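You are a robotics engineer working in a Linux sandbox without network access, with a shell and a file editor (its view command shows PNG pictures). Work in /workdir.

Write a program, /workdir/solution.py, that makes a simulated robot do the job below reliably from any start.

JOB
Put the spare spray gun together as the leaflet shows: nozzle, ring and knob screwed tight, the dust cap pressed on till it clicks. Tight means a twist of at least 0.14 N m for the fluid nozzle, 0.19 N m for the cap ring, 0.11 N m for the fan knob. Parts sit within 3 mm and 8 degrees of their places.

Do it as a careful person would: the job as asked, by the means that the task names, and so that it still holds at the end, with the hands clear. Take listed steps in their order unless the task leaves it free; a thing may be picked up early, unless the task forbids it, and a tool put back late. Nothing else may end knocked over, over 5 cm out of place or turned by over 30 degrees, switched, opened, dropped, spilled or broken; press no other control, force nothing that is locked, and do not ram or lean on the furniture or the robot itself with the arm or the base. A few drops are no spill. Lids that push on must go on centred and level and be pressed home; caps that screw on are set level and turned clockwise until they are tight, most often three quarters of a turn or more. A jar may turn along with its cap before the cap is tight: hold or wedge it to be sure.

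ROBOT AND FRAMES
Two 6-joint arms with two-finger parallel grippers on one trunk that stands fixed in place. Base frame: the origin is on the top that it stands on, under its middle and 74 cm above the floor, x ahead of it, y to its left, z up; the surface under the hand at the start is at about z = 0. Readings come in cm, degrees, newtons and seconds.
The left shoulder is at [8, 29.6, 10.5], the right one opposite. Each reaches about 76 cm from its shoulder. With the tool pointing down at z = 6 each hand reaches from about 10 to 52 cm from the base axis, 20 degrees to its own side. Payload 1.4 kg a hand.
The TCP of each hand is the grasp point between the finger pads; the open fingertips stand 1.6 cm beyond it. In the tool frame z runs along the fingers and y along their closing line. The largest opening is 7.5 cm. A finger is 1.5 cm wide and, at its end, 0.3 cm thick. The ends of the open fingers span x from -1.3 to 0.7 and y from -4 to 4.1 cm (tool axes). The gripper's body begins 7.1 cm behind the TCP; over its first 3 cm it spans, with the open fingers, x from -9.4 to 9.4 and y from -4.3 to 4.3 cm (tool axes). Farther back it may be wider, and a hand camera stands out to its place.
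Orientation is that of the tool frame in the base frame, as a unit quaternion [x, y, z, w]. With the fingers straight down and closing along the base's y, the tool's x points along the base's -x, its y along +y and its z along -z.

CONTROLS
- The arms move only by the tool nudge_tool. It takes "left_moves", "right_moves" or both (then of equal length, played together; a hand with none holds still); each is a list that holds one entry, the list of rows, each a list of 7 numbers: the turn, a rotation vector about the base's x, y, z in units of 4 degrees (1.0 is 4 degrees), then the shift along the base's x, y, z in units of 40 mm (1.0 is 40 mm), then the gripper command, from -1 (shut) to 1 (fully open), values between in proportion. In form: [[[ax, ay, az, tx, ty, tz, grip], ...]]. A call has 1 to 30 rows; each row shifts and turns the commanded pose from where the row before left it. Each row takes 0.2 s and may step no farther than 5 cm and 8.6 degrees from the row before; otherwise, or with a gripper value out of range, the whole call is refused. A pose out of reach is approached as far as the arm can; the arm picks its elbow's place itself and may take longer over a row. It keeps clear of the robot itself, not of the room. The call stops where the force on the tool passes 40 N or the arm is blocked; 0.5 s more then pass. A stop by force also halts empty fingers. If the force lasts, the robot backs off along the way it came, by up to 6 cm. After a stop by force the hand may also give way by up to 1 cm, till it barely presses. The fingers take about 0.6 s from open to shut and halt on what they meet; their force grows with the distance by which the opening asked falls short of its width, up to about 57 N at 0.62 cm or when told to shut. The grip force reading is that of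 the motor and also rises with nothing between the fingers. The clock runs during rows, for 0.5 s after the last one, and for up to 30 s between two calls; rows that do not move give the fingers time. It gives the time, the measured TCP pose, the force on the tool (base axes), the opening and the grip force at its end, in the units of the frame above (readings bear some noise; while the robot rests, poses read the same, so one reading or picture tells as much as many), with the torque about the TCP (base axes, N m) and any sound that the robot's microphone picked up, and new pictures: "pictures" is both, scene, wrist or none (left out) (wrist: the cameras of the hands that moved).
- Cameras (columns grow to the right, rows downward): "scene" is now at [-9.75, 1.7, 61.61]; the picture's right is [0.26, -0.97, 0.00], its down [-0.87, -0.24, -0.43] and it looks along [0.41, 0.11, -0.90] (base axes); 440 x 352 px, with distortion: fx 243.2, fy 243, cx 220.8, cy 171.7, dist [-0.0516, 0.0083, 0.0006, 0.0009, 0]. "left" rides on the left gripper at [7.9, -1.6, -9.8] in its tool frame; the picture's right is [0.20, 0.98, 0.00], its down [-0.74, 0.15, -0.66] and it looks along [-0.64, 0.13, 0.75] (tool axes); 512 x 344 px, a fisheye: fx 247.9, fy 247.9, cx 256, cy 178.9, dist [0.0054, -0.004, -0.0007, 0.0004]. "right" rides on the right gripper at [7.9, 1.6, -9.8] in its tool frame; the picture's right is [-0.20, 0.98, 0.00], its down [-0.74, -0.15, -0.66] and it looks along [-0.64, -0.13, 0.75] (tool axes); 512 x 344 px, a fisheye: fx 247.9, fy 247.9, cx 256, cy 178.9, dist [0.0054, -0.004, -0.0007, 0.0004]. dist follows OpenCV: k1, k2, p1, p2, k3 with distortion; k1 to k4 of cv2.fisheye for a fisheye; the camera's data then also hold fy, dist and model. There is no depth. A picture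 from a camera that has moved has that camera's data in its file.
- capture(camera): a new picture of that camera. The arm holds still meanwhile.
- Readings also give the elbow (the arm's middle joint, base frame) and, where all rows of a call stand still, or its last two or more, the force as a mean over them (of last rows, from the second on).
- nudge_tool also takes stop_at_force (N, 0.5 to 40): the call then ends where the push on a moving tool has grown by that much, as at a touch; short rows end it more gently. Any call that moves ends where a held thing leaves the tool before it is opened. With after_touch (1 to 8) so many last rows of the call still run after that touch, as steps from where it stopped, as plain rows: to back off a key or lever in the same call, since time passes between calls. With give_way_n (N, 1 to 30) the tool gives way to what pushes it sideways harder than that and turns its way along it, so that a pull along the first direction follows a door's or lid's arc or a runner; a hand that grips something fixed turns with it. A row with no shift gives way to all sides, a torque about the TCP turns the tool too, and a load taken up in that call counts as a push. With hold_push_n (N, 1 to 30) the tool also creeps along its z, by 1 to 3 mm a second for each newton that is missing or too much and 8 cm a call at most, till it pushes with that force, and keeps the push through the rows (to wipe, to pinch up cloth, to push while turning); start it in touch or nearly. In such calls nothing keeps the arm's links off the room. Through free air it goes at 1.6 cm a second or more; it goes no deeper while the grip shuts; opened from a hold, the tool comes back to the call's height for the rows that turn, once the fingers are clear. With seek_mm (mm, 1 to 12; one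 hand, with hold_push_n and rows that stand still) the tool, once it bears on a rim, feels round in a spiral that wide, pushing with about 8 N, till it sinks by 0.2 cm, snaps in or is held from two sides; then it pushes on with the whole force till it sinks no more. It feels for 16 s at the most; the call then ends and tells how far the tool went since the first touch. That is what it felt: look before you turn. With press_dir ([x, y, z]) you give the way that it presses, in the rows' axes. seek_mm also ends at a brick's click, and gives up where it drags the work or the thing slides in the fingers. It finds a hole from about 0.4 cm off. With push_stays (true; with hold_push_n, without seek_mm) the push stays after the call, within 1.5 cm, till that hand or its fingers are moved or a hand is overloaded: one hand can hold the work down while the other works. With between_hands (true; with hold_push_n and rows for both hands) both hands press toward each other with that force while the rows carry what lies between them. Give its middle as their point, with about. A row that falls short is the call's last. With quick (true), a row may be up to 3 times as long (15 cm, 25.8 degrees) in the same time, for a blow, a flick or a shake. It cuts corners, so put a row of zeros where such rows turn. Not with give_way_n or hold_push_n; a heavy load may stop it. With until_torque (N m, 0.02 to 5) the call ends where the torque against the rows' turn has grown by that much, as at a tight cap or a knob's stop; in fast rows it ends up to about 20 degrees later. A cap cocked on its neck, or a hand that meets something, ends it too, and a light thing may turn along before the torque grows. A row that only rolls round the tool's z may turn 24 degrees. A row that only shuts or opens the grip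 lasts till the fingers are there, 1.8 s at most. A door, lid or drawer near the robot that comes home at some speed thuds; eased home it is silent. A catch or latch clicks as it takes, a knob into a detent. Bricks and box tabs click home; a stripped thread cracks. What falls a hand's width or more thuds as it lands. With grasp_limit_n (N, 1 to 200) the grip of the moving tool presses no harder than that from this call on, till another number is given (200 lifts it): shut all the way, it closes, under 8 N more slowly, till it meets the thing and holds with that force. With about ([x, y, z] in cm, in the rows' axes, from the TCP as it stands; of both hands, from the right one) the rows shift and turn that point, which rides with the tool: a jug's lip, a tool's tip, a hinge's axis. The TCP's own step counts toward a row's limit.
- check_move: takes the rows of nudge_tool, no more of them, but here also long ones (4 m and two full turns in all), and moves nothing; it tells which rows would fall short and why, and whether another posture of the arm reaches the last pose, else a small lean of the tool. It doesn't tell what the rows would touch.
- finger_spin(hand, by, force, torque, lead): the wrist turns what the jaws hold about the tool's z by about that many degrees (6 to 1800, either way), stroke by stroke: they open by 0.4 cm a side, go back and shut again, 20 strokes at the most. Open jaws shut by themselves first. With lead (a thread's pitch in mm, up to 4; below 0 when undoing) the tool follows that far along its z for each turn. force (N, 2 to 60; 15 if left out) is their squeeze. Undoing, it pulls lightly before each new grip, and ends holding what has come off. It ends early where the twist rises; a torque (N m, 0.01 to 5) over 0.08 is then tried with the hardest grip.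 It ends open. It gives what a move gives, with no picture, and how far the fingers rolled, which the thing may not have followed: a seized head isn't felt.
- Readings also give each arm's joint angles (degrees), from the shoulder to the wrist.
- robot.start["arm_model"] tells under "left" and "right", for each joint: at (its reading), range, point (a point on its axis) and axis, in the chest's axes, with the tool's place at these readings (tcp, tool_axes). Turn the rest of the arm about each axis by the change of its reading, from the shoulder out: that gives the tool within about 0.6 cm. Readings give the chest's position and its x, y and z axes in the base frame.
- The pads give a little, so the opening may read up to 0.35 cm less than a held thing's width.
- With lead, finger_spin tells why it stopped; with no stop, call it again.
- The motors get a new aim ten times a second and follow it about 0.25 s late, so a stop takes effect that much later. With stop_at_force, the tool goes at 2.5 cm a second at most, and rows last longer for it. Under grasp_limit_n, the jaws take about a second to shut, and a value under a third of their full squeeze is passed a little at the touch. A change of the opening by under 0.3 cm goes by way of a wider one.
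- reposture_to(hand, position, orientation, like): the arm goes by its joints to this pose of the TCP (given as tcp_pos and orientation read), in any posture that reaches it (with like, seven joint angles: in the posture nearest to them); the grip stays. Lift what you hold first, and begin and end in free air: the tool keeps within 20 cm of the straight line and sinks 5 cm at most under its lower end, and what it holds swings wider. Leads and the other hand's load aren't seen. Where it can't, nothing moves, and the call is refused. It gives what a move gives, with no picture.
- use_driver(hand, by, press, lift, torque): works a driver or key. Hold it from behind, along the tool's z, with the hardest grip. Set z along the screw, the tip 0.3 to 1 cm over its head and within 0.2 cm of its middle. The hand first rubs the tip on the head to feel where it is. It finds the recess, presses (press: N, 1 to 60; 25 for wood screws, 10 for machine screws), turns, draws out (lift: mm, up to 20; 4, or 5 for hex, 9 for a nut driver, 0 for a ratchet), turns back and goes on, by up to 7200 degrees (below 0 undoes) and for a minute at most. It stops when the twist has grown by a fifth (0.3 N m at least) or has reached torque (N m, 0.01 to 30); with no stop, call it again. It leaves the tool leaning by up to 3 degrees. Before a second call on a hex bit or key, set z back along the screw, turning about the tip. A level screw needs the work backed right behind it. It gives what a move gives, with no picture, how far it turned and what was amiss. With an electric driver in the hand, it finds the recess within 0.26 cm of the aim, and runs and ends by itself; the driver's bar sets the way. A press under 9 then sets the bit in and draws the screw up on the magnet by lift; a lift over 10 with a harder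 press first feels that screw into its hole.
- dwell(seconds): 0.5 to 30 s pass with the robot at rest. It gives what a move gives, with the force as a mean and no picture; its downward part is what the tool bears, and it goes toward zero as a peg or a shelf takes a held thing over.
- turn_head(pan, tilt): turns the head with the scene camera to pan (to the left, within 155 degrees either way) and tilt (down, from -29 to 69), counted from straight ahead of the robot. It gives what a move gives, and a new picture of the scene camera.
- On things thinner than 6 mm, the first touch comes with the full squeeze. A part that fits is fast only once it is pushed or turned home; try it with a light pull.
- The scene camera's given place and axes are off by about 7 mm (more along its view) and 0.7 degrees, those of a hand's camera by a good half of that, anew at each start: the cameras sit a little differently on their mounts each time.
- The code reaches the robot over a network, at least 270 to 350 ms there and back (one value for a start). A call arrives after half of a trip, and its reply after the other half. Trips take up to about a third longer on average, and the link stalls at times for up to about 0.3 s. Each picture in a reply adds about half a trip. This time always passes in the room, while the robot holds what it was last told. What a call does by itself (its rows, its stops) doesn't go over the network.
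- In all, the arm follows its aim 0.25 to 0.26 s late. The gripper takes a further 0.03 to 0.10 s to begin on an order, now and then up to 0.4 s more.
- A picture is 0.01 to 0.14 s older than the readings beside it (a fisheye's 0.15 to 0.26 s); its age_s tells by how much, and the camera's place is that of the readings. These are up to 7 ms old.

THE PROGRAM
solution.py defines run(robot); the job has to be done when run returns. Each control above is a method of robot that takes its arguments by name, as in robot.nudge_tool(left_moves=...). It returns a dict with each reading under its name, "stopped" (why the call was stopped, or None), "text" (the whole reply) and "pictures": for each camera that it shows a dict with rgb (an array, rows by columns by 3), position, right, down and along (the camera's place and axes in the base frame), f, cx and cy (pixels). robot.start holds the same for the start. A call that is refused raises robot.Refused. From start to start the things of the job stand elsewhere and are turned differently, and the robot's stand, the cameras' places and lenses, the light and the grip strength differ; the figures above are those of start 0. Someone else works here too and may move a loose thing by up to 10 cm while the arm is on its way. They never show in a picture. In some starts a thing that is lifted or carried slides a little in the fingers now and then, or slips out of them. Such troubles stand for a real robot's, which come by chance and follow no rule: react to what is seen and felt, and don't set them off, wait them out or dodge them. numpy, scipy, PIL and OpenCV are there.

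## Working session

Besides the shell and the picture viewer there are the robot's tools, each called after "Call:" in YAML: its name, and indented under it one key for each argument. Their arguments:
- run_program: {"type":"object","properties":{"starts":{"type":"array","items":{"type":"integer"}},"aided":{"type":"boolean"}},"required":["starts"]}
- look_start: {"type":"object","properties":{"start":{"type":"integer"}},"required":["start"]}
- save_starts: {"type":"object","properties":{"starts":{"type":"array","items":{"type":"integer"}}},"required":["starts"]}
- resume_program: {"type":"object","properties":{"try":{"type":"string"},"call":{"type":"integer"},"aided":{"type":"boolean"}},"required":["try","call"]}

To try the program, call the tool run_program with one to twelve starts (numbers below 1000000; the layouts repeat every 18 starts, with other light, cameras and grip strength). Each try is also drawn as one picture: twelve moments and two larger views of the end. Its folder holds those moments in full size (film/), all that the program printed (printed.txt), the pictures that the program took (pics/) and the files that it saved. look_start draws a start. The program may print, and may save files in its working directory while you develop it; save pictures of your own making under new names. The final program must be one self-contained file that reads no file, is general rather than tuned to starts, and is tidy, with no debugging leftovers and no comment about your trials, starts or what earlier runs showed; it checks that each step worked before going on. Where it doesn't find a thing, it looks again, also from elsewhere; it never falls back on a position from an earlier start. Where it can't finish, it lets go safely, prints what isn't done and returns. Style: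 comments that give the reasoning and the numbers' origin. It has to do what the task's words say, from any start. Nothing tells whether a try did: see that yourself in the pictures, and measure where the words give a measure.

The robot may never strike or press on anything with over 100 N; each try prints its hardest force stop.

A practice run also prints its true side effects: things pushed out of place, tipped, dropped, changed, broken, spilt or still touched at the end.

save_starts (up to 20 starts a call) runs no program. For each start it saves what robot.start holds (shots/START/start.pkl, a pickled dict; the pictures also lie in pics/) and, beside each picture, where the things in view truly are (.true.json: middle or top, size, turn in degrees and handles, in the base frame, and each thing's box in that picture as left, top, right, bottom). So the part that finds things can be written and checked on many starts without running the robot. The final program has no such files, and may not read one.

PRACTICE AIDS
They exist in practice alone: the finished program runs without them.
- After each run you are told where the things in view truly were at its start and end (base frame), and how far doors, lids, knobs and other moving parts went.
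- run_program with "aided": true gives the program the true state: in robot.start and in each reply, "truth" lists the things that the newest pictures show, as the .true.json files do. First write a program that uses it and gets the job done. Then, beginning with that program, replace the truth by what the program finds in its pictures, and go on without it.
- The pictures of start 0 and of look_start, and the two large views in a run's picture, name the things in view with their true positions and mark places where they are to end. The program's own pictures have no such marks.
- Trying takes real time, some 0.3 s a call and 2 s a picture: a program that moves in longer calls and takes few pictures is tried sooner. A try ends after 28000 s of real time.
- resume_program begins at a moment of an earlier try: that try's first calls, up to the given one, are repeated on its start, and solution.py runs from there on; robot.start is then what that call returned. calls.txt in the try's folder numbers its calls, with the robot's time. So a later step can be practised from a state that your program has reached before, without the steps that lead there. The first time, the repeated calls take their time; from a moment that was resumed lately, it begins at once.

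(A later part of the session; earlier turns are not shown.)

```bash
cd /workdir; cat src/e_kin.py src/f_room.py src/g_find.py
```

```text
# ---------------------------------------------------------------- kinematics

def hand_axes(heading, pitch):
    """The tool's axes when it leans forward by pitch from straight down, facing that heading."""
    return turn(Z * heading) @ turn(Y * (180 - pitch))


class Chain:
    """One arm's six joints (degrees), for many postures at once."""

    JOINTS = [0, 1, 3, 4, 5, 6]     # the third entry of the robot's lists is no joint

    def __init__(self, start, side):
        model = start["arm_model"][side]
        chest = pose(start["chest position"], np.array(start["chest axes"], float).T)
        self.at = np.array(model["at"], float)[self.JOINTS]
        self.low, self.high = np.array(model["range"], float)[self.JOINTS].T
        self.points = apply(chest, model["point"])[self.JOINTS]
        self.axes = unit(np.array(model["axis"], float)[self.JOINTS] @ chest[:3, :3].T)
        u, _, v = np.linalg.svd(np.array(model["tool_axes"], float).T)
        self.tool = chest @ pose(model["tcp"], u @ v)
        self.base = self.points[0] * (1, 1, 0)
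        self.cross = np.cross(np.eye(3)[None], self.axes[:, None])

    def forward(self, q):
        """Tool poses, and each joint's point and axis."""
        a = np.radians(np.atleast_2d(q) - self.at)[..., None, None]
        turns = np.eye(3) + np.sin(a) * self.cross + (1 - np.cos(a)) * (self.cross @ self.cross)
        R, t = np.tile(np.eye(3), (len(a), 1, 1)), np.zeros((len(a), 3))
        points, axes = [], []
        for i, (point, axis) in enumerate(zip(self.points, self.axes)):
            points.append(R @ point + t)
            axes.append(R @ axis)
            R = R @ turns[:, i]
            t = points[-1] - R @ point
        T = np.tile(np.eye(4), (len(a), 1, 1))
        T[:, :3, :3], T[:, :3, 3] = R, t
        return T @ self.tool, np.stack(points, 1), np.stack(axes, 1)

    def jacobian(self, q):
        """The tool's shift (cm) and turn (degrees) for a degree of each joint."""
        T, points, axes = self.forward(q)
        return T, np.concatenate([np.radians(np.cross(axes, T[:, None, :3, 3] - points)), axes], 2).transpose(0, 2, 1)

    def inverse(self, poses, seed=None):
        """Postures for these tool poses, and whether each was reached; the joints' ends are not heeded."""
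        poses = np.asarray(poses).reshape(-1, 4, 4)
        if seed is None:
            q = np.tile(vec(0, 25, 80, 60, 90, 0), (len(poses), 1))
            wrist = poses[:, :3] @ vec(-4.4, 0, -16.5, 1)
            out = bearing((wrist - self.base).T)
            q[:, 0] = self.at[0] + self.axes[0, 2] * (out - bearing(self.points[4] - self.base))
            q[:, 5] = np.sign(self.axes[5] @ self.tool[:3, 2]) * wrap(out + 90 - bearing(poses[:, :2, 1].T))
        else:
            q = np.broadcast_to(seed, (len(poses), 6)).astype(float)
        weight = vec(1, 1, 1, 0.3, 0.3, 0.3)
        for _ in range(25):
            T, J = self.jacobian(q)
            turns = Rotation.from_matrix(poses[:, :3, :3] @ T[:, :3, :3].transpose(0, 2, 1)).as_rotvec(degrees=True)
            error = np.hstack([poses[:, :3, 3] - T[:, :3, 3], turns]) * weight
            if np.abs(error).max() < 1e-3:
                break
            J = J * weight[:, None]
            Jt = J.transpose(0, 2, 1)
            step = np.linalg.solve(Jt @ J + 1e-4 * np.eye(6), Jt @ error[..., None])[..., 0]
            q = q + step * np.minimum(1, 25 / (np.abs(step).max(1, keepdims=True) + 1e-9))
        return q, np.abs(error).max(1) < 0.02

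    def posture(self, joints, T):
        """The joints' readings (in steps of 0.1 degrees), refined by the finer reading of the tool's pose."""
        q = np.array(joints, float)[self.JOINTS]
        (model,), (J,) = self.jacobian(q)
        error = np.r_[T[:3, 3] - model[:3, 3], rotvec(T[:3, :3] @ model[:3, :3].T)]
        weighted = J.T / vec(0.006, 0.006, 0.006, 0.035, 0.035, 0.035) ** 2
        return q + np.linalg.solve(weighted @ J + np.eye(6) / 0.03 ** 2, weighted @ error)

    def links(self, q):
        """The base, upper arm, forearm and wrist as rods: (one end, other end, radius)."""
        _, p, axes = self.forward(q)
        foot = np.broadcast_to(self.base, p[:, 0].shape)
        return [(foot, p[:, 1], 5.0), (p[:, 1], p[:, 2], 4.6), (p[:, 2], p[:, 3], 5.0),
                (p[:, 4] - 4 * axes[:, 4] * np.sign(((p[:, 4] - p[:, 5]) * axes[:, 4]).sum(1))[:, None], p[:, 4], 4.0)]


def rod_distance(points, a, b):
    """Distance of points (postures x points x 3) from rods (postures x 3)."""
    d, ab = points - a[:, None], (b - a)[:, None]
    t = np.clip((d * ab).sum(-1) / (ab * ab).sum(-1), 0, 1)
    return np.linalg.norm(d - t[..., None] * ab, axis=-1)


# ---------------------------------------------------------------- keeping clear

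class Room:
    """The table and all that stands on it, as boxes and upright cylinders."""

    def __init__(self):
        self.things = {}

    def put(self, name, obstacles, T=np.eye(4)):
        self.things[name] = [(inv(T @ place), half, radius) for place, half, radius in obstacles]

    def distance(self, points, skip=()):
        points = points.astype(np.float32)
        best = np.full(points.shape[:-1], 99.0) if "table" in skip else points[..., 2].copy()
        for name, obstacles in self.things.items():
            for view, half, radius in obstacles if name not in skip else ():
                view = view.astype(np.float32)
                x, y, z = np.moveaxis(np.abs(points @ view[:3, :3].T + view[:3, 3]) - half.astype(np.float32), -1, 0)
                side = np.hypot(np.maximum(x, 0), np.maximum(y, 0)) + np.minimum(np.maximum(x, y), 0) - radius
                d = np.hypot(np.maximum(side, 0), np.maximum(z, 0)) + np.minimum(np.maximum(side, z), 0)
                best = np.minimum(best, d)
        return best


# Degrees of each joint that move the hand about as far as one row may (4 cm or 8 degrees).
STRIDE = vec(5.5, 5.5, 6.5, 8, 8, 8)


def between(a, b, fineness=1.0):
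    """Postures on the straight way from a to b, without a."""
    n = max(1, int(np.ceil(np.linalg.norm((b - a) / STRIDE) * fineness)))
    return np.linspace(a, b, n + 1)[1:]


def route(clearance, start, goal, low, high, margin):
    """The corners of a short way between two postures, or None: a roadmap whose edges are checked on demand.

    Near an end that is itself closer than the margin to something, the way only has to get no closer."""
    ends = np.array([start, goal])
    at_ends = np.minimum(clearance(ends), margin) - 0.2

    def free(postures):
        away = np.linalg.norm((postures[:, None] - ends) / STRIDE, axis=2)
        return clearance(postures) >= np.minimum((at_ends + 0.7 * np.maximum(away - 0.5, 0)).min(1), margin)

    if free(between(start, goal, 3)).all():
        return ends
    random = np.random.default_rng(0)
    for count, spread in ((200, 3), (500, 5), (900, 8)):
        along = np.clip(random.uniform(-0.3, 1.3, (count, 1)), 0, 1)
        nodes = start + along * (goal - start) + random.normal(size=(count, 6)) * STRIDE * spread * random.uniform(0.2, 1, (count, 1))
        nodes = np.clip(nodes, low + 3, high - 3)
        nodes = np.vstack([ends, nodes[free(nodes)]])
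        cost = np.linalg.norm((nodes[:, None] - nodes) / STRIDE, axis=2) + 1.5
        checked = set()
        for _ in range(count):
            lengths, before = dijkstra(cost, indices=0, return_predecessors=True)
            if np.isinf(lengths[1]):
                break
            path = [1]
            while path[0]:
                path.insert(0, before[path[0]])
            for i, j in zip(path, path[1:]):
                if (i, j) not in checked and not free(between(nodes[i], nodes[j], 3)).all():
                    cost[i, j] = cost[j, i] = 0
                    break
                checked.add((i, j))
            else:
                return nodes[path]
    return None


# ---------------------------------------------------------------- finding things

def on_table(x, y, heading):
    return pose((x, y, 0), turn(Z * heading))


def onto_plane(picture, camera, pixels, z):
    """Where the rays of these pixels meet the level plane at height z."""
    rays = picture.rays(pixels) @ camera[:3, :3].T
    return camera[:3, 3] + rays * ((z - camera[2, 3]) / np.minimum(rays[..., 2], -1e-3))[..., None]


def brass_likeness(picture):
    r, g, b = np.moveaxis(cv2.GaussianBlur(picture.rgb, (0, 0), 0.8), -1, 0)
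    warm = (r + g) / 2
    return np.clip(((warm - b) / (warm + 10) - 0.22) / 0.15, 0, 1) * (g > 0.65 * r)


def placed_points(points, places):
    """Points of a thing, for many places (x, y, heading) on the table."""
    c, s = (f(np.radians(places[:, 2:])) for f in (np.cos, np.sin))
    x, y, z = points.T
    return np.stack([places[:, :1] + c * x - s * y, places[:, 1:2] + s * x + c * y, np.tile(z, (len(places), 1))], -1)


def grid(*ranges):
    return np.stack(np.meshgrid(*[np.arange(*r) for r in ranges], indexing="ij"), -1).reshape(-1, len(ranges))


def find_leaflet(picture, camera, hidden):
    """The leaflet's pose and how well its print correlates there. hidden marks the robot's pixels."""
    shade = np.array([["#+.".index(c) for c in row] for row in LEAFLET_PRINT], np.float32)
    row, column = np.indices(shade.shape)
    up = 30.4 - 1.5 * (row + 0.5)
    face = np.stack([column - 20.5, -9.65 + 0.5 * up, 0.866 * up], -1)
    view = inv(camera)

    def scores(places, blur, stride):
        grey = cv2.GaussianBlur(picture.rgb.mean(-1), (0, 0), blur)
        model = cv2.GaussianBlur(shade, (0, 0), blur / 3)[::stride, ::2].ravel()
        pixels = picture.project(apply(view, placed_points(face[::stride, ::2].reshape(-1, 3), places)))
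        u, v = np.moveaxis(np.clip(np.rint(pixels), 0, picture.size - 1).astype(int), -1, 0)
        seen = picture.inside(pixels, 0) & ~hidden[v, u]
        n = seen.sum(1, keepdims=True) + 1e-6
        a, b = ((w - (w * seen).sum(1, keepdims=True) / n) * seen for w in (grey[v, u], model))
        return (a * b).sum(1) / np.sqrt((a * a).sum(1) * (b * b).sum(1) + 1e-6) * (n[:, 0] / len(model)) ** 0.3

    places = grid((30, 80, 2.0), (-50, 60, 2.0), (-150, -20, 6.0))
    coarse = np.concatenate([scores(chunk, 3.5, 2) for chunk in np.array_split(places, 20)])
    best = (-1, None)
    for place in places[np.argsort(-coarse)[:8]]:
        for step, blur in ((1, 2.2), (0.5, 1.2), (0.25, 1.2)):
            near = place + grid((-2, 3), (-2, 3), (-2, 3)) * vec(1, 1, 2) * step
            score = scores(near, blur, 1)
            place = near[score.argmax()]
        best = max(best, (score.max(), place), key=lambda found: found[0])
    return on_table(*best[1]), best[0]


def find_gun(picture, camera, hidden):
    """The gun's pose and the support of its outline: it is sought under each patch of brass colour."""
    brass = brass_likeness(picture) * ~hidden
    count, _, stats, middles = cv2.connectedComponentsWithStats((brass > 0.5).astype(np.uint8))
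    grey = picture.rgb.mean(-1)
    likeness = {"brass": brass, "iron": np.clip(2.2 - 2.2 * grey / np.median(grey), 0, 1)}
    view, best = inv(camera), (None, 0.0)
    for i in np.argsort(-stats[1:, cv2.CC_STAT_AREA])[:4] + 1:
        spot = onto_plane(picture, camera, middles[i], 10.5)
        for heading in range(-90, 121, 15):
            prior = view @ on_table(*spot[:2], heading)
            start = slide_to_edges(picture, GUN, prior, reach=5, likeness=likeness)
            fit = Fit(picture, GUN, prior, (2, 2, 0.8, 0.7, 0.7, 10), start=start, reach=4)
            brass_edge = fit.contour.materials == "brass"
            inside = picture.sample(fit.contour.pixels - 2 * fit.contour.normals, brass)[brass_edge]
            score = fit.support * (0.5 + 0.5 * min(1, 2 * inside.sum() / max(len(inside), 1)))
            if score > best[1]:
                T = camera @ fit.T
                best = on_table(T[0, 3], T[1, 3], bearing(T[:, 0])), score
    return best


def covered(picture, T, pieces, grow=0):
    """The pixels of a shape whose pose in the camera's frame is T."""
    mask = np.zeros(picture.rgb.shape[:2], np.uint8)
    for piece in pieces:
        corners = piece.outline(inv(T)[:3, 3]) if isinstance(piece, Solid) else piece.points
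        if len(corners) < 16:
            corners = np.linspace(corners, np.roll(corners, -1, 0), 6, endpoint=False, axis=1).reshape(-1, 3)
        seen = apply(T, corners)
        pixels = np.rint(picture.project(seen[seen[:, 2] > -0.3 * np.linalg.norm(seen, axis=1)])).astype(np.int32)
        if len(pixels) > 2:
            cv2.fillPoly(mask, [pixels], 1)
    return cv2.dilate(mask, np.ones((2 * grow + 1,) * 2)) > 0


def ramp(value, low, high):
    return np.clip((value - low) / (high - low), 0, 1)


# Hue (degrees), its tolerance, and the saturations from which a colour begins to count and counts fully.
# They were measured against the table's colour.
HUES = {"blue": (-105, 25, 0.08, 0.18), "red": (28, 11, 0.2, 0.35), "yellow": (74, 13, 0.17, 0.28),
        "gold": (70, 14, 0.05, 0.12), "brown": (45, 13, 0.06, 0.13)}
WORK_AREA = vec(2, -60), vec(64, 60)


class View:
    """A picture from a known place, in which to find parts. Its colours are taken against the table's.

    scenery: the known things, as (pieces, pose in the camera's frame); hidden: the pixels that they cover."""

    def __init__(self, picture, camera, scenery, hidden):
        self.picture, self.camera, self.scenery = picture, camera, scenery
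        self.pixels = np.moveaxis(np.indices(hidden.shape)[::-1], 0, -1).astype(float)
        self.rays = picture.rays(self.pixels[::2, ::2]) @ camera[:3, :3].T
        self.shown = ~hidden & picture.inside(self.pixels, 0)
        soft = cv2.GaussianBlur(picture.rgb, (0, 0), 0.7) + 6
        samples = soft[::2, ::2][self.over_table(0)[1]]
        samples = np.log(samples if len(samples) > 200 else soft[self.shown])
        table = np.median(samples, 0)
        for width in (0.08, 0.04, 0.025):
            d = samples - table
            weight = np.exp(-0.5 * (d.var(1) * 3 / width ** 2 + (d.mean(1) / 0.25) ** 2)) + 1e-12
            table = weight @ samples / weight.sum()
        colour = soft / np.exp(table).astype(np.float32)
        self.level = colour.mean(-1)
        r, g, b = np.moveaxis(colour, -1, 0) / (3 * self.level)
        self.hue, self.saturation = np.degrees(np.arctan2((r + g) / 2 - b, r - g)), np.hypot((r + g) / 2 - b, r - g)
        small = np.clip(np.where(self.shown, self.level, 0.9)[::3, ::3] * 128, 0, 255).astype(np.uint8)
        around = cv2.medianBlur(small, 25 if picture.fisheye else 9).astype(np.float32) / 128
        self.contrast = self.level / cv2.resize(around + 0.01, hidden.shape[::-1])
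        # Things have crisp edges; the table and the shadows on it have none.
        shade = np.log(self.level + 0.15)
        self.detail = cv2.GaussianBlur(np.abs(cv2.GaussianBlur(shade, (0, 0), 0.7) - cv2.GaussianBlur(shade, (0, 0), 1.8)), (0, 0), 1)
        self.board = self.likeness("brown")
        self.bare = ramp(self.saturation, 0.06, 0.035) * ramp(self.level, 0.35, 0.5) * ramp(self.level, 1.35, 1.2)

    def over_table(self, z):
        """For every other pixel: its spot at height z, and whether that shows and is within the arms' reach."""
        spots = self.camera[:3, 3] + self.rays * ((z - self.camera[2, 3]) / np.minimum(self.rays[..., 2:], -1e-3))
        return spots, self.shown[::2, ::2] & np.all((spots[..., :2] > WORK_AREA[0]) & (spots[..., :2] < WORK_AREA[1]), -1)

    def likeness(self, colour, on_peg=False):
        if colour in HUES:
            hue, width, low, high = HUES[colour]
            return ramp(np.abs(wrap(self.hue - hue)), 1.6 * width, 0.8 * width) * ramp(self.saturation, low, high)
        plain = ramp(self.saturation, 0.1, 0.05)
        if colour == "black":
            return plain * ramp(self.level, 0.55, 0.35)
        if colour == "white":
            if not on_peg:
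                return plain * ramp(self.contrast, 1.1, 1.3)
            return ramp(self.saturation, 0.13, 0.07) * ramp(self.level, 0.45, 0.75) * self.board_outline()
        return ramp(self.detail, 0.005, 0.02)

    def board_outline(self):
        """The pixels within the outline of the largest patch of the peg board's colour."""
        mask = np.zeros(self.shown.shape, np.uint8)
        patches = cv2.findContours(((self.board > 0.5) & self.shown).astype(np.uint8), cv2.RETR_EXTERNAL, cv2.CHAIN_APPROX_SIMPLE)[0]
        if patches:
            cv2.fillPoly(mask, [cv2.convexHull(max(patches, key=cv2.contourArea))], 1)
        return cv2.erode(mask, np.ones((3, 3)))

    def blobs(self, part, z, allowed):
        """Spots where a patch of the part's size has its colour and the surroundings have not, best first."""
        spots, usable = self.over_table(z + part.height / 2)
        usable[usable] = allowed(spots[usable])
        spots, (u, v) = spots[usable], self.pixels[::2, ::2][usable].T
        size = np.sqrt(part.radius * (part.radius + part.height) / 2) * self.picture.f[0]
        size = size / np.linalg.norm(spots - self.camera[:3, 3], axis=1)
        likeness, shown = self.likeness(part.colour, z > 1), self.shown | (part is NOZZLE)
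        sums = [cv2.integral(image.astype(np.float32)) for image in (likeness * shown, shown)]

        def total(half):
            u0, u1 = (np.clip(np.rint(u + 0.5 + s * half), 0, self.picture.size[0]).astype(int) for s in (-1, 1))
            v0, v1 = (np.clip(np.rint(v + 0.5 + s * half), 0, self.picture.size[1]).astype(int) for s in (-1, 1))
            return np.array([s[v1, u1] - s[v0, u1] - s[v1, u0] + s[v0, u0] for s in sums])

        halo = 3 * (part is NOZZLE)
        inner, outer = total(0.8 * size + halo / 3), total(1.7 * size + 1.5 * halo) - total(1.1 * size + halo)
        response = inner[0] / (0.7 * inner[1] + 0.3 * (1.6 * size) ** 2 + 1) - outer[0] / (outer[1] + 1)
        while len(response) and response.max() > 0.12:
            best = response.argmax()
            yield spots[best] * (1, 1, 0) + z * Z
            response[np.hypot(u - u[best], v - v[best]) < 2 * size[best]] = 0

    def match(self, part, T, expected=False):
        """Fits the part near a pose. The score (0 to 1) weighs its edges and its colour inside against outside."""
        view, fits, likeness = inv(self.camera), [], self.likeness(part.colour, T[2, 3] > 1)
        size = part.radius * self.picture.f[0] / np.linalg.norm(T[:3, 3] - self.camera[:3, 3])
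        for yaw in np.arange(0, part.period or 1, 30 if size > 9 else 360):
            prior = view @ T @ pose(R=turn(Z * yaw))
            start = slide_to_edges(self.picture, part.pieces, prior, self.scenery, int(size * (1.3 / part.radius if expected else 0.45)) + 2,
                                   {part.colour: likeness * (part is not NOZZLE)})
            spread = (3, 3, 0.2, 0.7, 0.7, 20 if part.period else 0.1)
            fits.append(Fit(self.picture, part.pieces, prior, spread, self.scenery, part.middle, start, reach=3))
        fit = max(fits, key=lambda fit: fit.support)
        solids = [piece for piece in part.pieces if isinstance(piece, Solid)]
        away = cv2.distanceTransform((~covered(self.picture, fit.T, solids)).astype(np.uint8), cv2.DIST_L2, 3)
        inside, rim = self.shown & (away == 0), self.shown & (away > 1.5) & (away < 0.3 * size + 3.5)
        body = inside & ~covered(self.picture, fit.T, [piece for piece in part.pieces if piece.material == "hole"])
        if min(body.sum(), rim.sum()) < 5:
            return 0.0, None
        ground = (self.board if T[2, 3] > 1 else self.bare)[rim].mean()
        score = (fit.support * ramp(inside.sum() / size ** 2 / (1 + part.height / part.radius), 0.12, 0.75)
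                 * ramp(ground, 0.1, 0.5 if T[2, 3] > 1 else 0.8))
        if part is NOZZLE:
            # Its colour is nearly the table's, so it has to be the one crisp thing in smooth surroundings.
            beyond = (away > 4) & (away < 0.4 * size + 7) & (self.shown | (not expected))
            around = np.percentile(np.r_[self.detail[beyond], 0], 50 if expected else 85)
            score *= ramp(around / np.percentile(self.detail[inside], 70), 0.7, 0.3) * ramp(inside.sum() / size ** 2, 1.5, 2.5)
            score *= ramp(self.saturation[inside].mean(), 0.07, 0.045) * ramp(np.median(self.contrast[inside]), 0.35, 0.5)
        else:
            score *= ramp(likeness[body].mean() - likeness[rim].mean(), 0, 0.35 if part is SEAL else 0.6)
        self.debug = fit, likeness[body].mean() - likeness[rim].mean(), 0, size, ground
        T = self.camera @ fit.T
        return score, pose(T[:3, 3], turn(Z * bearing(T[:, 0])))

    def find(self, part, levels, allowed):
        """The best (score, pose) for the part standing at one of these levels, on a spot that is allowed."""
        best = 0.0, None
        for z in levels:
            for spot, _ in zip(self.blobs(part, z, allowed), range(6)):
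                found = self.match(part, pose(spot))
                if found[0] > best[0]:
                    best, self.best_debug = found, self.debug
                if best[0] > 0.8:
                    break
        return best
```

```bash
cd /workdir; cat src/h_arm.py src/i_cell.py
```

```text
# ---------------------------------------------------------------- calibration

class Calibration:
    """A Kalman filter for the gun's place and for what makes each hand lie elsewhere than it is read.

    Joint offsets, a slightly tilted base and the camera's seat explain the gun's looks from all sides
    to 0.4 mm. What is left is the slack: it holds only near the posture where it was seen."""

    SPREADS = {"offset": (1.2, 1, 1, 3, 2, 2.5), "slack": (0.1, 0.05, 0.05, 0.06, 0.09, 0.09),
               "base": (0.3, 0.3, 0.2, 0.6, 0.6, 0.01), "mount": (0.4, 0.4, 0.4, 0.4, 0.4, 0.4)}

    def __init__(self):
        names = [(side, name) for side in ("left", "right") for name in self.SPREADS]
        self.index = {key: slice(3 + 6 * i, 9 + 6 * i) for i, key in enumerate(names)}
        self.spread = np.concatenate([(1, 1, 2), *(self.SPREADS[name] for _, name in names)])
        self.x, self.P = np.zeros(len(self.spread)), np.diag(self.spread ** 2)

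    def get(self, side, name):
        return self.x[self.index[side, name]]

    def forget_slack(self, side, degrees_moved):
        keep = np.ones(len(self.x))
        keep[self.index[side, "slack"]] = 0.8 * np.exp(-degrees_moved / 8)
        self.x *= keep
        self.P = self.P * np.outer(keep, keep) + np.diag((1 - keep ** 2) * self.spread ** 2)

    def update(self, residual, noise):
        """Takes in a measurement, unless it is too unlikely. residual() must work from self.x."""
        before = self.x.copy()
        for _ in range(2):
            here, r, H = self.x.copy(), residual(), []
            for step in 1e-3 * np.eye(len(here)):
                self.x = here + step
                H.append((r - residual()) / 1e-3)
            H = np.array(H).T
            S = H @ self.P @ H.T + noise
            surprise = r + H @ (here - before)
            gain = self.P @ H.T @ np.linalg.inv(S)
            self.x = before + gain @ surprise
        self.last = surprise @ np.linalg.solve(S, surprise)
        if self.last > 60:
            self.x = before
            return False
        self.P = self.P - gain @ S @ gain.T
        return True


# ---------------------------------------------------------------- one arm

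class Blocked(Exception):
    """A motion found no way, or was stopped."""


OPEN = 7.5
# Friction lets each motor rest this far (degrees) behind its aim; from back-and-forth steps.
DEAD_BAND = vec(0.22, 0.42, 0.5, 0.35, 0.3, 0.33)
# The base joint bears no weight, so its link floats in the gear's play.
PLAY = vec(0.13, 0, 0, 0, 0, 0)


class Arm:
    """Moves one arm. Postures are those of the motors; poses are true ones, by the calibration."""

    def __init__(self, robot, side, room, calibration):
        self.robot, self.side, self.room, self.calibration = robot, side, room, calibration
        self.chain = Chain(robot.start, side)
        self.nominal_mount = nominal_mount(side)
        self.other = None
        self.part, self.held = None, None       # what the hand holds, and its pose in the tool's frame
        self.link = self.chain.at.copy()
        self.read(robot.start)
        self.aim, self.centre, self.seen_from = self.q.copy(), np.zeros(6), self.q.copy()
        self.opening = OPEN

    def read(self, reply):
        def value(name):
            return reply[f"{self.side}_{name}"]
        T = pose(value("tcp_pos"), Rotation.from_quat(value("orientation")).as_matrix())
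        self.q = self.chain.posture(value("joint angles"), T)
        self.link = np.clip(self.link, self.q - PLAY, self.q + PLAY)
        self.gap, self.force, self.moment = value("finger_gap"), vec(*value("ft_force")), vec(*value("moment"))
        self.reply = reply

    # -- where things are

    def errors(self):
        offset, slack, base, mount = (self.calibration.get(self.side, name) for name in Calibration.SPREADS)
        return offset + slack, pose(base[:3]) @ about(self.chain.base, base[3:])

    @property
    def mount(self):
        return moved(self.nominal_mount, self.calibration.get(self.side, "mount"), np.zeros(3))

    def tools(self, postures):
        offset, base = self.errors()
        return base @ self.chain.forward(postures + offset)[0]

    @property
    def tool(self):
        return self.tools(self.link)[0]

    @property
    def camera(self):
        return self.tool @ self.mount

    def solve(self, poses, seed=None):
        """Postures for these poses, and how many degrees each keeps from the joints' ends (-99: none)."""
        offset, base = self.errors()
        q, reached = self.chain.inverse(inv(base) @ poses, seed)
        q = q - offset
        return q, np.where(reached, np.minimum(q - self.chain.low, self.chain.high - q).min(1), -99)

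    def balls(self, postures, gap=None):
        """Middles and radii of balls that cover the hand, with its load, and of those that cover the arm."""
        hand = hand_balls(self.gap if gap is None else gap, self.nominal_mount[:3, 3])
        if self.part:
            load = *apply(self.held, self.part.middle), np.hypot(self.part.radius, self.part.height / 2)
            hand = np.vstack([load, hand])
        T = self.tools(postures)
        rods = list(zip(self.chain.links(postures), (2, 6, 6, 2)))
        return ((np.einsum("nij,bj->nbi", T[:, :3, :3], hand[:, :3]) + T[:, None, :3, 3], hand[:, 3]),
                (np.concatenate([np.linspace(a, b, n, axis=1) for (a, b, _), n in rods], 1),
                 np.concatenate([np.full(n, r) for (_, _, r), n in rods])))

    def clearance(self, postures, skip=(), gap=None, touching=()):
        """How far (cm) the arm keeps from the room, from its own base and from the other arm.

        The things in skip do not count; those in touching count for all but the fingertips and the load."""
        postures = np.atleast_2d(postures)
        (hand, hand_radii), (arm, arm_radii) = self.balls(postures, gap)
        points, radii = np.concatenate([hand, arm[:, 4:]], 1), np.r_[hand_radii, arm_radii[4:]]
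        n = TIP_BALLS + bool(self.part)
        best = np.minimum((self.room.distance(points[:, :n], (*skip, *touching)) - radii[:n]).min(1),
                          (self.room.distance(points[:, n:], skip) - radii[n:]).min(1))
        for a, b, radius in self.chain.links(postures)[:2]:
            best = np.minimum(best, (rod_distance(hand, a, b) - hand_radii - radius).min(1))
        if "other arm" not in skip:
            for middles, other_radii in self.other.balls(self.other.q[None]):
                apart = cdist(points.reshape(-1, 3), middles[0]).reshape(*points.shape[:2], -1)
                best = np.minimum(best, (apart - other_radii - radii[:, None]).min((1, 2)) - 1.5)
        return best

    # -- moving

    def play(self, aims, **options):
        """Sends the motors through these aims, a row each. Tells why the robot stopped, if it did."""
        aims = np.array(aims)
        for i in range(0, len(aims), 30):
            chunk = aims[i:i + 30]
            T = self.chain.forward(np.vstack([self.aim, chunk]))[0]
            grip = float(np.clip(2 * self.opening / OPEN - 1, -1, 1))
            rows = [[*(rotvec(b[:3, :3] @ a[:3, :3].T) / 4).tolist(), *((b - a)[:3, 3] / 4).tolist(), grip]
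                    for a, b in zip(T, T[1:])]
            motor = before = self.q
            for aim in chunk - self.centre:
                motor = np.clip(motor, aim - DEAD_BAND, aim + DEAD_BAND)
                self.link = np.clip(self.link, motor - PLAY, motor + PLAY)
            self.read(self.robot.nudge_tool(**{f"{self.side}_moves": [rows]}, **options))
            self.aim = chunk[-1].copy()
            if self.reply["stopped"]:
                self.aim = self.q + self.centre
                return self.reply["stopped"]
        return None

    def learn_centre(self, before):
        """After a move through free air: a motor that turned rests at the trailing end of its dead band."""
        behind, turned = self.aim - self.q, self.q - before
        self.centre = np.clip(self.centre, behind - DEAD_BAND, behind + DEAD_BAND)
        self.centre += 0.6 * (np.abs(turned) > 0.12) * (behind - np.sign(turned) * DEAD_BAND - self.centre)

    def aims_for(self, postures):
        """Aims that take the links through these postures, leading each by its friction and play."""
        steps = np.diff(np.vstack([self.link, postures]), axis=0)
        lead, aims = (self.aim - self.centre - self.link) / (DEAD_BAND + PLAY), []
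        for q, step in zip(postures, steps):
            lead = np.clip(lead + step / 0.05, -1, 1)
            aims.append(q + self.centre + lead * (DEAD_BAND + PLAY))
        return aims

    def follow(self, postures, free=True, rest=1):
        postures = np.array(postures)
        before = np.vstack([self.q, postures])[max(len(postures) - 2, 0)]
        aims = self.aims_for(postures)
        stopped = self.play(aims + aims[-1:] * rest)
        if stopped:
            raise Blocked(f"the {self.side} arm was stopped: {stopped}")
        if free:
            self.learn_centre(before)

    def travel(self, goal, margin=2.5, skip=()):
        """Goes to a posture by a free way."""
        way = route(lambda q: self.clearance(q, skip), self.q, goal, self.chain.low, self.chain.high, margin)
        if way is None:
            raise Blocked(f"the {self.side} arm found no free way")
        legs = [between(a, b, 1.25) for a, b in zip(way, way[1:])]
        # Short steps at each corner keep the lagging arm from cutting it.
        self.follow(np.vstack([np.vstack([leg[:-1], 0.75 * leg[-1] + 0.25 * np.vstack([a, leg])[-2], leg[-1]])
                               for a, leg in zip(way, legs)]))

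    def line(self, goal, step=1.0):
        """Postures that take the tool straight to a pose, in steps of so many cm (or four times as many degrees)."""
        here = self.tool
        shift, spin = goal[:3, 3] - here[:3, 3], rotvec(goal[:3, :3] @ here[:3, :3].T)
        n = int(max(np.linalg.norm(shift), np.linalg.norm(spin) / 4) / step) + 1
        poses = [pose(here[:3, 3] + t * shift, turn(t * spin) @ here[:3, :3]) for t in np.linspace(0, 1, n + 1)[1:]]
        postures, room = self.solve(np.array(poses), self.q)
        if room.min() < -1:
            raise Blocked(f"a pose is out of the {self.side} arm's reach")
        return np.clip(postures, self.chain.low + 0.7, self.chain.high - 0.7)

    def glide(self, goal, step=1.0, free=True):
        self.follow(self.line(goal, step), free)

    def settle(self, goal, within=(0.05, 0.05, 0.1), tries=8):
        """Corrects the pose till the readings put the tool within so many cm of the goal."""
        for _ in range(tries):
            if np.all(np.abs(goal[:3, 3] - self.tool[:3, 3]) < within):
                return True
            self.glide(goal, 0.5)
        return False

    def set_fingers(self, opening, **options):
        self.opening = opening
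        self.play([self.aim], **options)

    def picture(self):
        if np.any(self.q != self.seen_from):
            self.calibration.forget_slack(self.side, np.linalg.norm(self.q - self.seen_from))
        self.seen_from = self.q.copy()
        return Picture(self.robot.capture(camera=self.side)["pictures"][self.side])


# ---------------------------------------------------------------- seeing the workplace

# The arm folded up over its base, fingers ahead and about 30 cm high.
FOLDED = vec(0, -25, 80, 75, 90, 0)
GUN_PIVOT = 13 * Z
FIXTURES = "gun", "leaflet", "pole", "plates"
STAND = [lathe([(5, 0), (5, 3)], "stand", 12, (-0.5, 0)), lathe([(2.5, 0), (2.5, 25)], "stand", 12, (-1.5, 0)),
         *(block((1.5, 10.5), (y - 11, y + 11), (0, 0.4), "stand") for y in (-30, 30))]


class Cell:
    """The robot with all that it knows of the workplace."""

    def __init__(self, robot):
        self.robot, self.room, self.calibration = robot, Room(), Calibration()
        self.arms = left, right = [Arm(robot, side, self.room, self.calibration) for side in ("left", "right")]
        left.other, right.other = right, left
        # The head's pole stands between the arms and leans back.
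        self.room.put("pole", [pillar(5, (0, 4), (-0.5, 0)), pillar(3, (0, 25), (-1.5, 0)), pillar(6, (25, 70), (-5, 0))])
        self.room.put("plates", [box((2, 10), (y - 10.5, y + 10.5), (0, 0.4)) for y in (-30, 30)])
        self.places = {}        # the poses of the parts that lie on the table
        self.fitted = {}        # the poses, in the gun's frame, of the parts that are on it
        self.sure = {}          # the scores with which the loose parts were seen
        self.not_at = {part: [] for part in PARTS}
        self.taken = set()
        self.leaflet = None

    @property
    def gun(self):
        return on_table(*self.calibration.x[:3])

    def note(self, part, T, score=1.0):
        self.places[part], self.sure[part] = T, score
        self.room.put(part.name, part.room, T)

    def forget(self, part):
        self.places.pop(part, None)
        self.room.things.pop(part.name, None)

    def robot_mask(self, picture, camera, arms):
        """The pixels that these arms may hide."""
        mask = np.zeros(picture.rgb.shape[:2], np.uint8)
        for arm in arms:
            for middles, radii in arm.balls(arm.q[None]):
                seen = apply(inv(camera), middles[0])
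                sizes = (1.25 * radii + 0.7) * picture.f[0] / np.linalg.norm(seen, axis=1)
                for pixel, size, depth in zip(picture.project(seen), sizes, seen[:, 2]):
                    if depth > 3:
                        cv2.circle(mask, tuple(pixel.astype(int)), int(size * 1.15), 1, -1)
        return mask > 0

    def find_fixtures(self, picture):
        """Finds the leaflet and the gun in a picture of the scene camera."""
        hidden = self.robot_mask(picture, picture.T, self.arms)
        leaflet, likeness = find_leaflet(picture, picture.T, hidden)
        gun, support = find_gun(picture, picture.T, hidden | covered(picture, inv(picture.T) @ leaflet, [LEAFLET]))
        if likeness < 0.45 or support < 0.45:
            return False
        self.leaflet = leaflet
        self.calibration.x[:3] = *gun[:2, 3], bearing(gun[:, 0])
        self.room.put("leaflet", LEAFLET_ROOM, leaflet)
        self.room.put("gun", GUN_ROOM, gun)
        return True

    def scenery(self, arm, without=None):
        """What may hide something from this hand's camera, as (pieces, pose in the camera's frame)."""
        view = inv(arm.camera)
        things = {"hand": (fingers(round(arm.gap, 1)), inv(arm.mount)), "gun": (GUN, view @ self.gun)}
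        things.update({part: (part.pieces, view @ T) for part, T in self.places.items()})
        things.update({part: (part.pieces, view @ self.gun @ T) for part, T in self.fitted.items()})
        if arm.part:
            things[arm.part] = arm.part.pieces, inv(arm.mount) @ arm.held
        return [thing for name, thing in things.items() if name is not without and name != without]

    def view(self, picture, arm=None):
        """A picture of the scene camera, or of this arm's, with all masked that is known to be no loose part."""
        camera = arm.camera if arm else picture.T
        view = inv(camera)
        scenery = [(GUN, view @ self.gun), ([LEAFLET], view @ self.leaflet), (STAND, view)]
        scenery += [(part.pieces, view @ self.gun @ T) for part, T in self.fitted.items()]
        scenery += [(fingers(round(arm.gap, 1)), inv(arm.mount))] if arm else []
        hidden = self.robot_mask(picture, camera, [arm.other] if arm else self.arms)
        for pieces, T in scenery:
            hidden |= covered(picture, T, pieces, 3 if arm else 2)
        return View(picture, camera, scenery, hidden)

    def free_spots(self, spots):
        return self.room.distance(spots * (1, 1, 0), ["table", *(name for name in self.room.things if name not in FIXTURES)]) > 0.5

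    def sight_fingers(self, arm, picture):
        """The blades' outline tells how the camera sits on the hand."""
        pieces, prior, pivot = fingers(round(arm.gap, 1)), inv(arm.mount), arm.mount[:3, 3]
        dark = np.clip((90 - picture.rgb.mean(-1)) / 30, 0, 1)
        start = slide_to_edges(picture, pieces, prior, reach=20, likeness={"finger": dark})
        fit = Fit(picture, pieces, inv(arm.nominal_mount), np.full(6, 0.5), pivot=pivot, start=start, reach=8)
        noise = 2 * fit.cov + np.diag(vec(0.04, 0.04, 0.04, 0.15, 0.15, 0.15) ** 2)
        return fit.support > 0.75 and self.calibration.update(lambda: difference(inv(arm.mount), fit.T, pivot), noise)

    def sight_gun(self, arm, picture, reach=6):
        """Fits the gun in a hand's picture and corrects the calibration by it."""
        def expected():
            return inv(arm.camera) @ self.gun

        others = self.scenery(arm, "gun")
        for reach in (reach, 2 * reach + 6)[:1 + (reach < 20)]:
            start = expected()
            if reach > 8:
                start = slide_to_edges(picture, GUN, start, others, reach, {"brass": brass_likeness(picture)})
                start = Fit(picture, GUN, expected(), (2, 2, 2, 4, 4, 4), others, GUN_PIVOT, start, reach=9).T
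            spread = vec(2, 2, 2, 4, 4, 4) if reach > 8 else vec(0.4, 0.4, 0.4, 1.2, 1.2, 1.2)
            fit = Fit(picture, GUN, expected(), spread, others, GUN_PIVOT, start, reach=5)
            noise = fit.cov + np.diag(vec(0.01, 0.01, 0.01, 0.08, 0.08, 0.08) ** 2)
            if fit.support > 0.7 and fit.count > 80 and self.calibration.update(
                    lambda: difference(expected(), fit.T, GUN_PIVOT), noise):
                self.room.put("gun", GUN_ROOM, self.gun)
                return fit
        return None

    def level(self, part):
        """The height at which a loose part stands: on its peg, until it has been taken off."""
        return 0.0 if part in self.taken else part.stands_at

    def survey(self, view, trust=1.0):
        """Notes every loose part that a view shows better than it was seen, or clearly elsewhere."""
        for part in PARTS:
            if part in self.fitted or any(arm.part is part for arm in self.arms):
                continue

            def allowed(spots):
                good = self.free_spots(spots)
                for spot in self.not_at[part]:
                    good &= np.linalg.norm((spots - spot)[:, :2], axis=1) > 2.5
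                return good

            score, T = view.find(part, [self.level(part)], allowed)
            if score < (0.55 if part is NOZZLE else 0.3):
                continue
            elsewhere = part in self.places and np.linalg.norm((T - self.places[part])[:2, 3]) > 3
            if part not in self.places or score * trust > self.sure[part] or (elsewhere and score > 0.85 and part is not NOZZLE):
                self.note(part, pose((*T[:2, 3], self.level(part)), T[:3, :3]), score * trust)

    def sight_part(self, view, part):
        """Fits a part from close by, near where it was seen last."""
        T = pose((*self.places[part][:2, 3], self.level(part)), self.places[part][:3, :3])
        score, found = view.match(part, T, expected=True)
        if score < 0.8:
            near = view.find(part, [T[2, 3]], lambda spots: np.linalg.norm((spots - T[:3, 3])[:, :2], axis=1) < 4)
            score, found = max((score, found), near, key=lambda found: found[0])
        if score > 0.55:
            self.note(part, found, score)
        return score

    def sight_load(self, arm, picture):
        """Fits the part in the fingers. They fix it along their closing line, and let it slide and swivel between them."""
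        part, closing = arm.part, arm.held[1, :3]
        axes = np.kron(np.eye(2), np.array([np.cross(closing, Z), closing, Z]).T)
        spread = axes @ np.diag(vec(0.3, 0.05, 0.15, 0.5, 2, 5 if part is AIR_CAP else 0.5) ** 2) @ axes.T
        fit = Fit(picture, part.pieces, inv(arm.mount) @ arm.held, spread, self.scenery(arm, part), part.middle, reach=6)
        if fit.support > 0.6:
            arm.held = arm.mount @ fit.T
        return fit

    def calibrate(self, arm):
        """Looks at the gun from several sides. Each look is also a look at the table around it."""
        seen = 0
        out = bearing(self.gun[:3, 3] - arm.chain.base)
        for side, back, height, pitch in ((0, 11, 22, 28), (50, 9, 19, 22), (20, 16, 11, 30), (-50, 9, 19, 22),
                                          (-15, 6, 22, 35), (30, 12, 22, 30), (-30, 14, 13, 30)):
            # A gun that is far from this arm is looked at from farther off, and more from the front.
            tries = [(out + side * share, back + more) for more in range(0, 30, 3) for share in (1, 0.7, 0.4)]
            poses = np.array([pose(self.gun[:3, 3] + height * Z - turn(Z * heading) @ X * distance,
                                   hand_axes(heading, pitch)) for heading, distance in tries])
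            postures, room = arm.solve(poses)
            good = (room > 3) & (arm.clearance(postures) > 3)
            if not good.any():
                continue
            arm.travel(postures[good][0], margin=3)
            picture = arm.picture()
            if seen < 3:
                self.sight_fingers(arm, picture)
            seen += self.sight_gun(arm, picture, (36, 16, 10)[min(seen, 2)]) is not None
            if seen > 1:
                self.survey(self.view(picture, arm), 0.9)
            if seen == 5:
                break
        return seen >= 3
```

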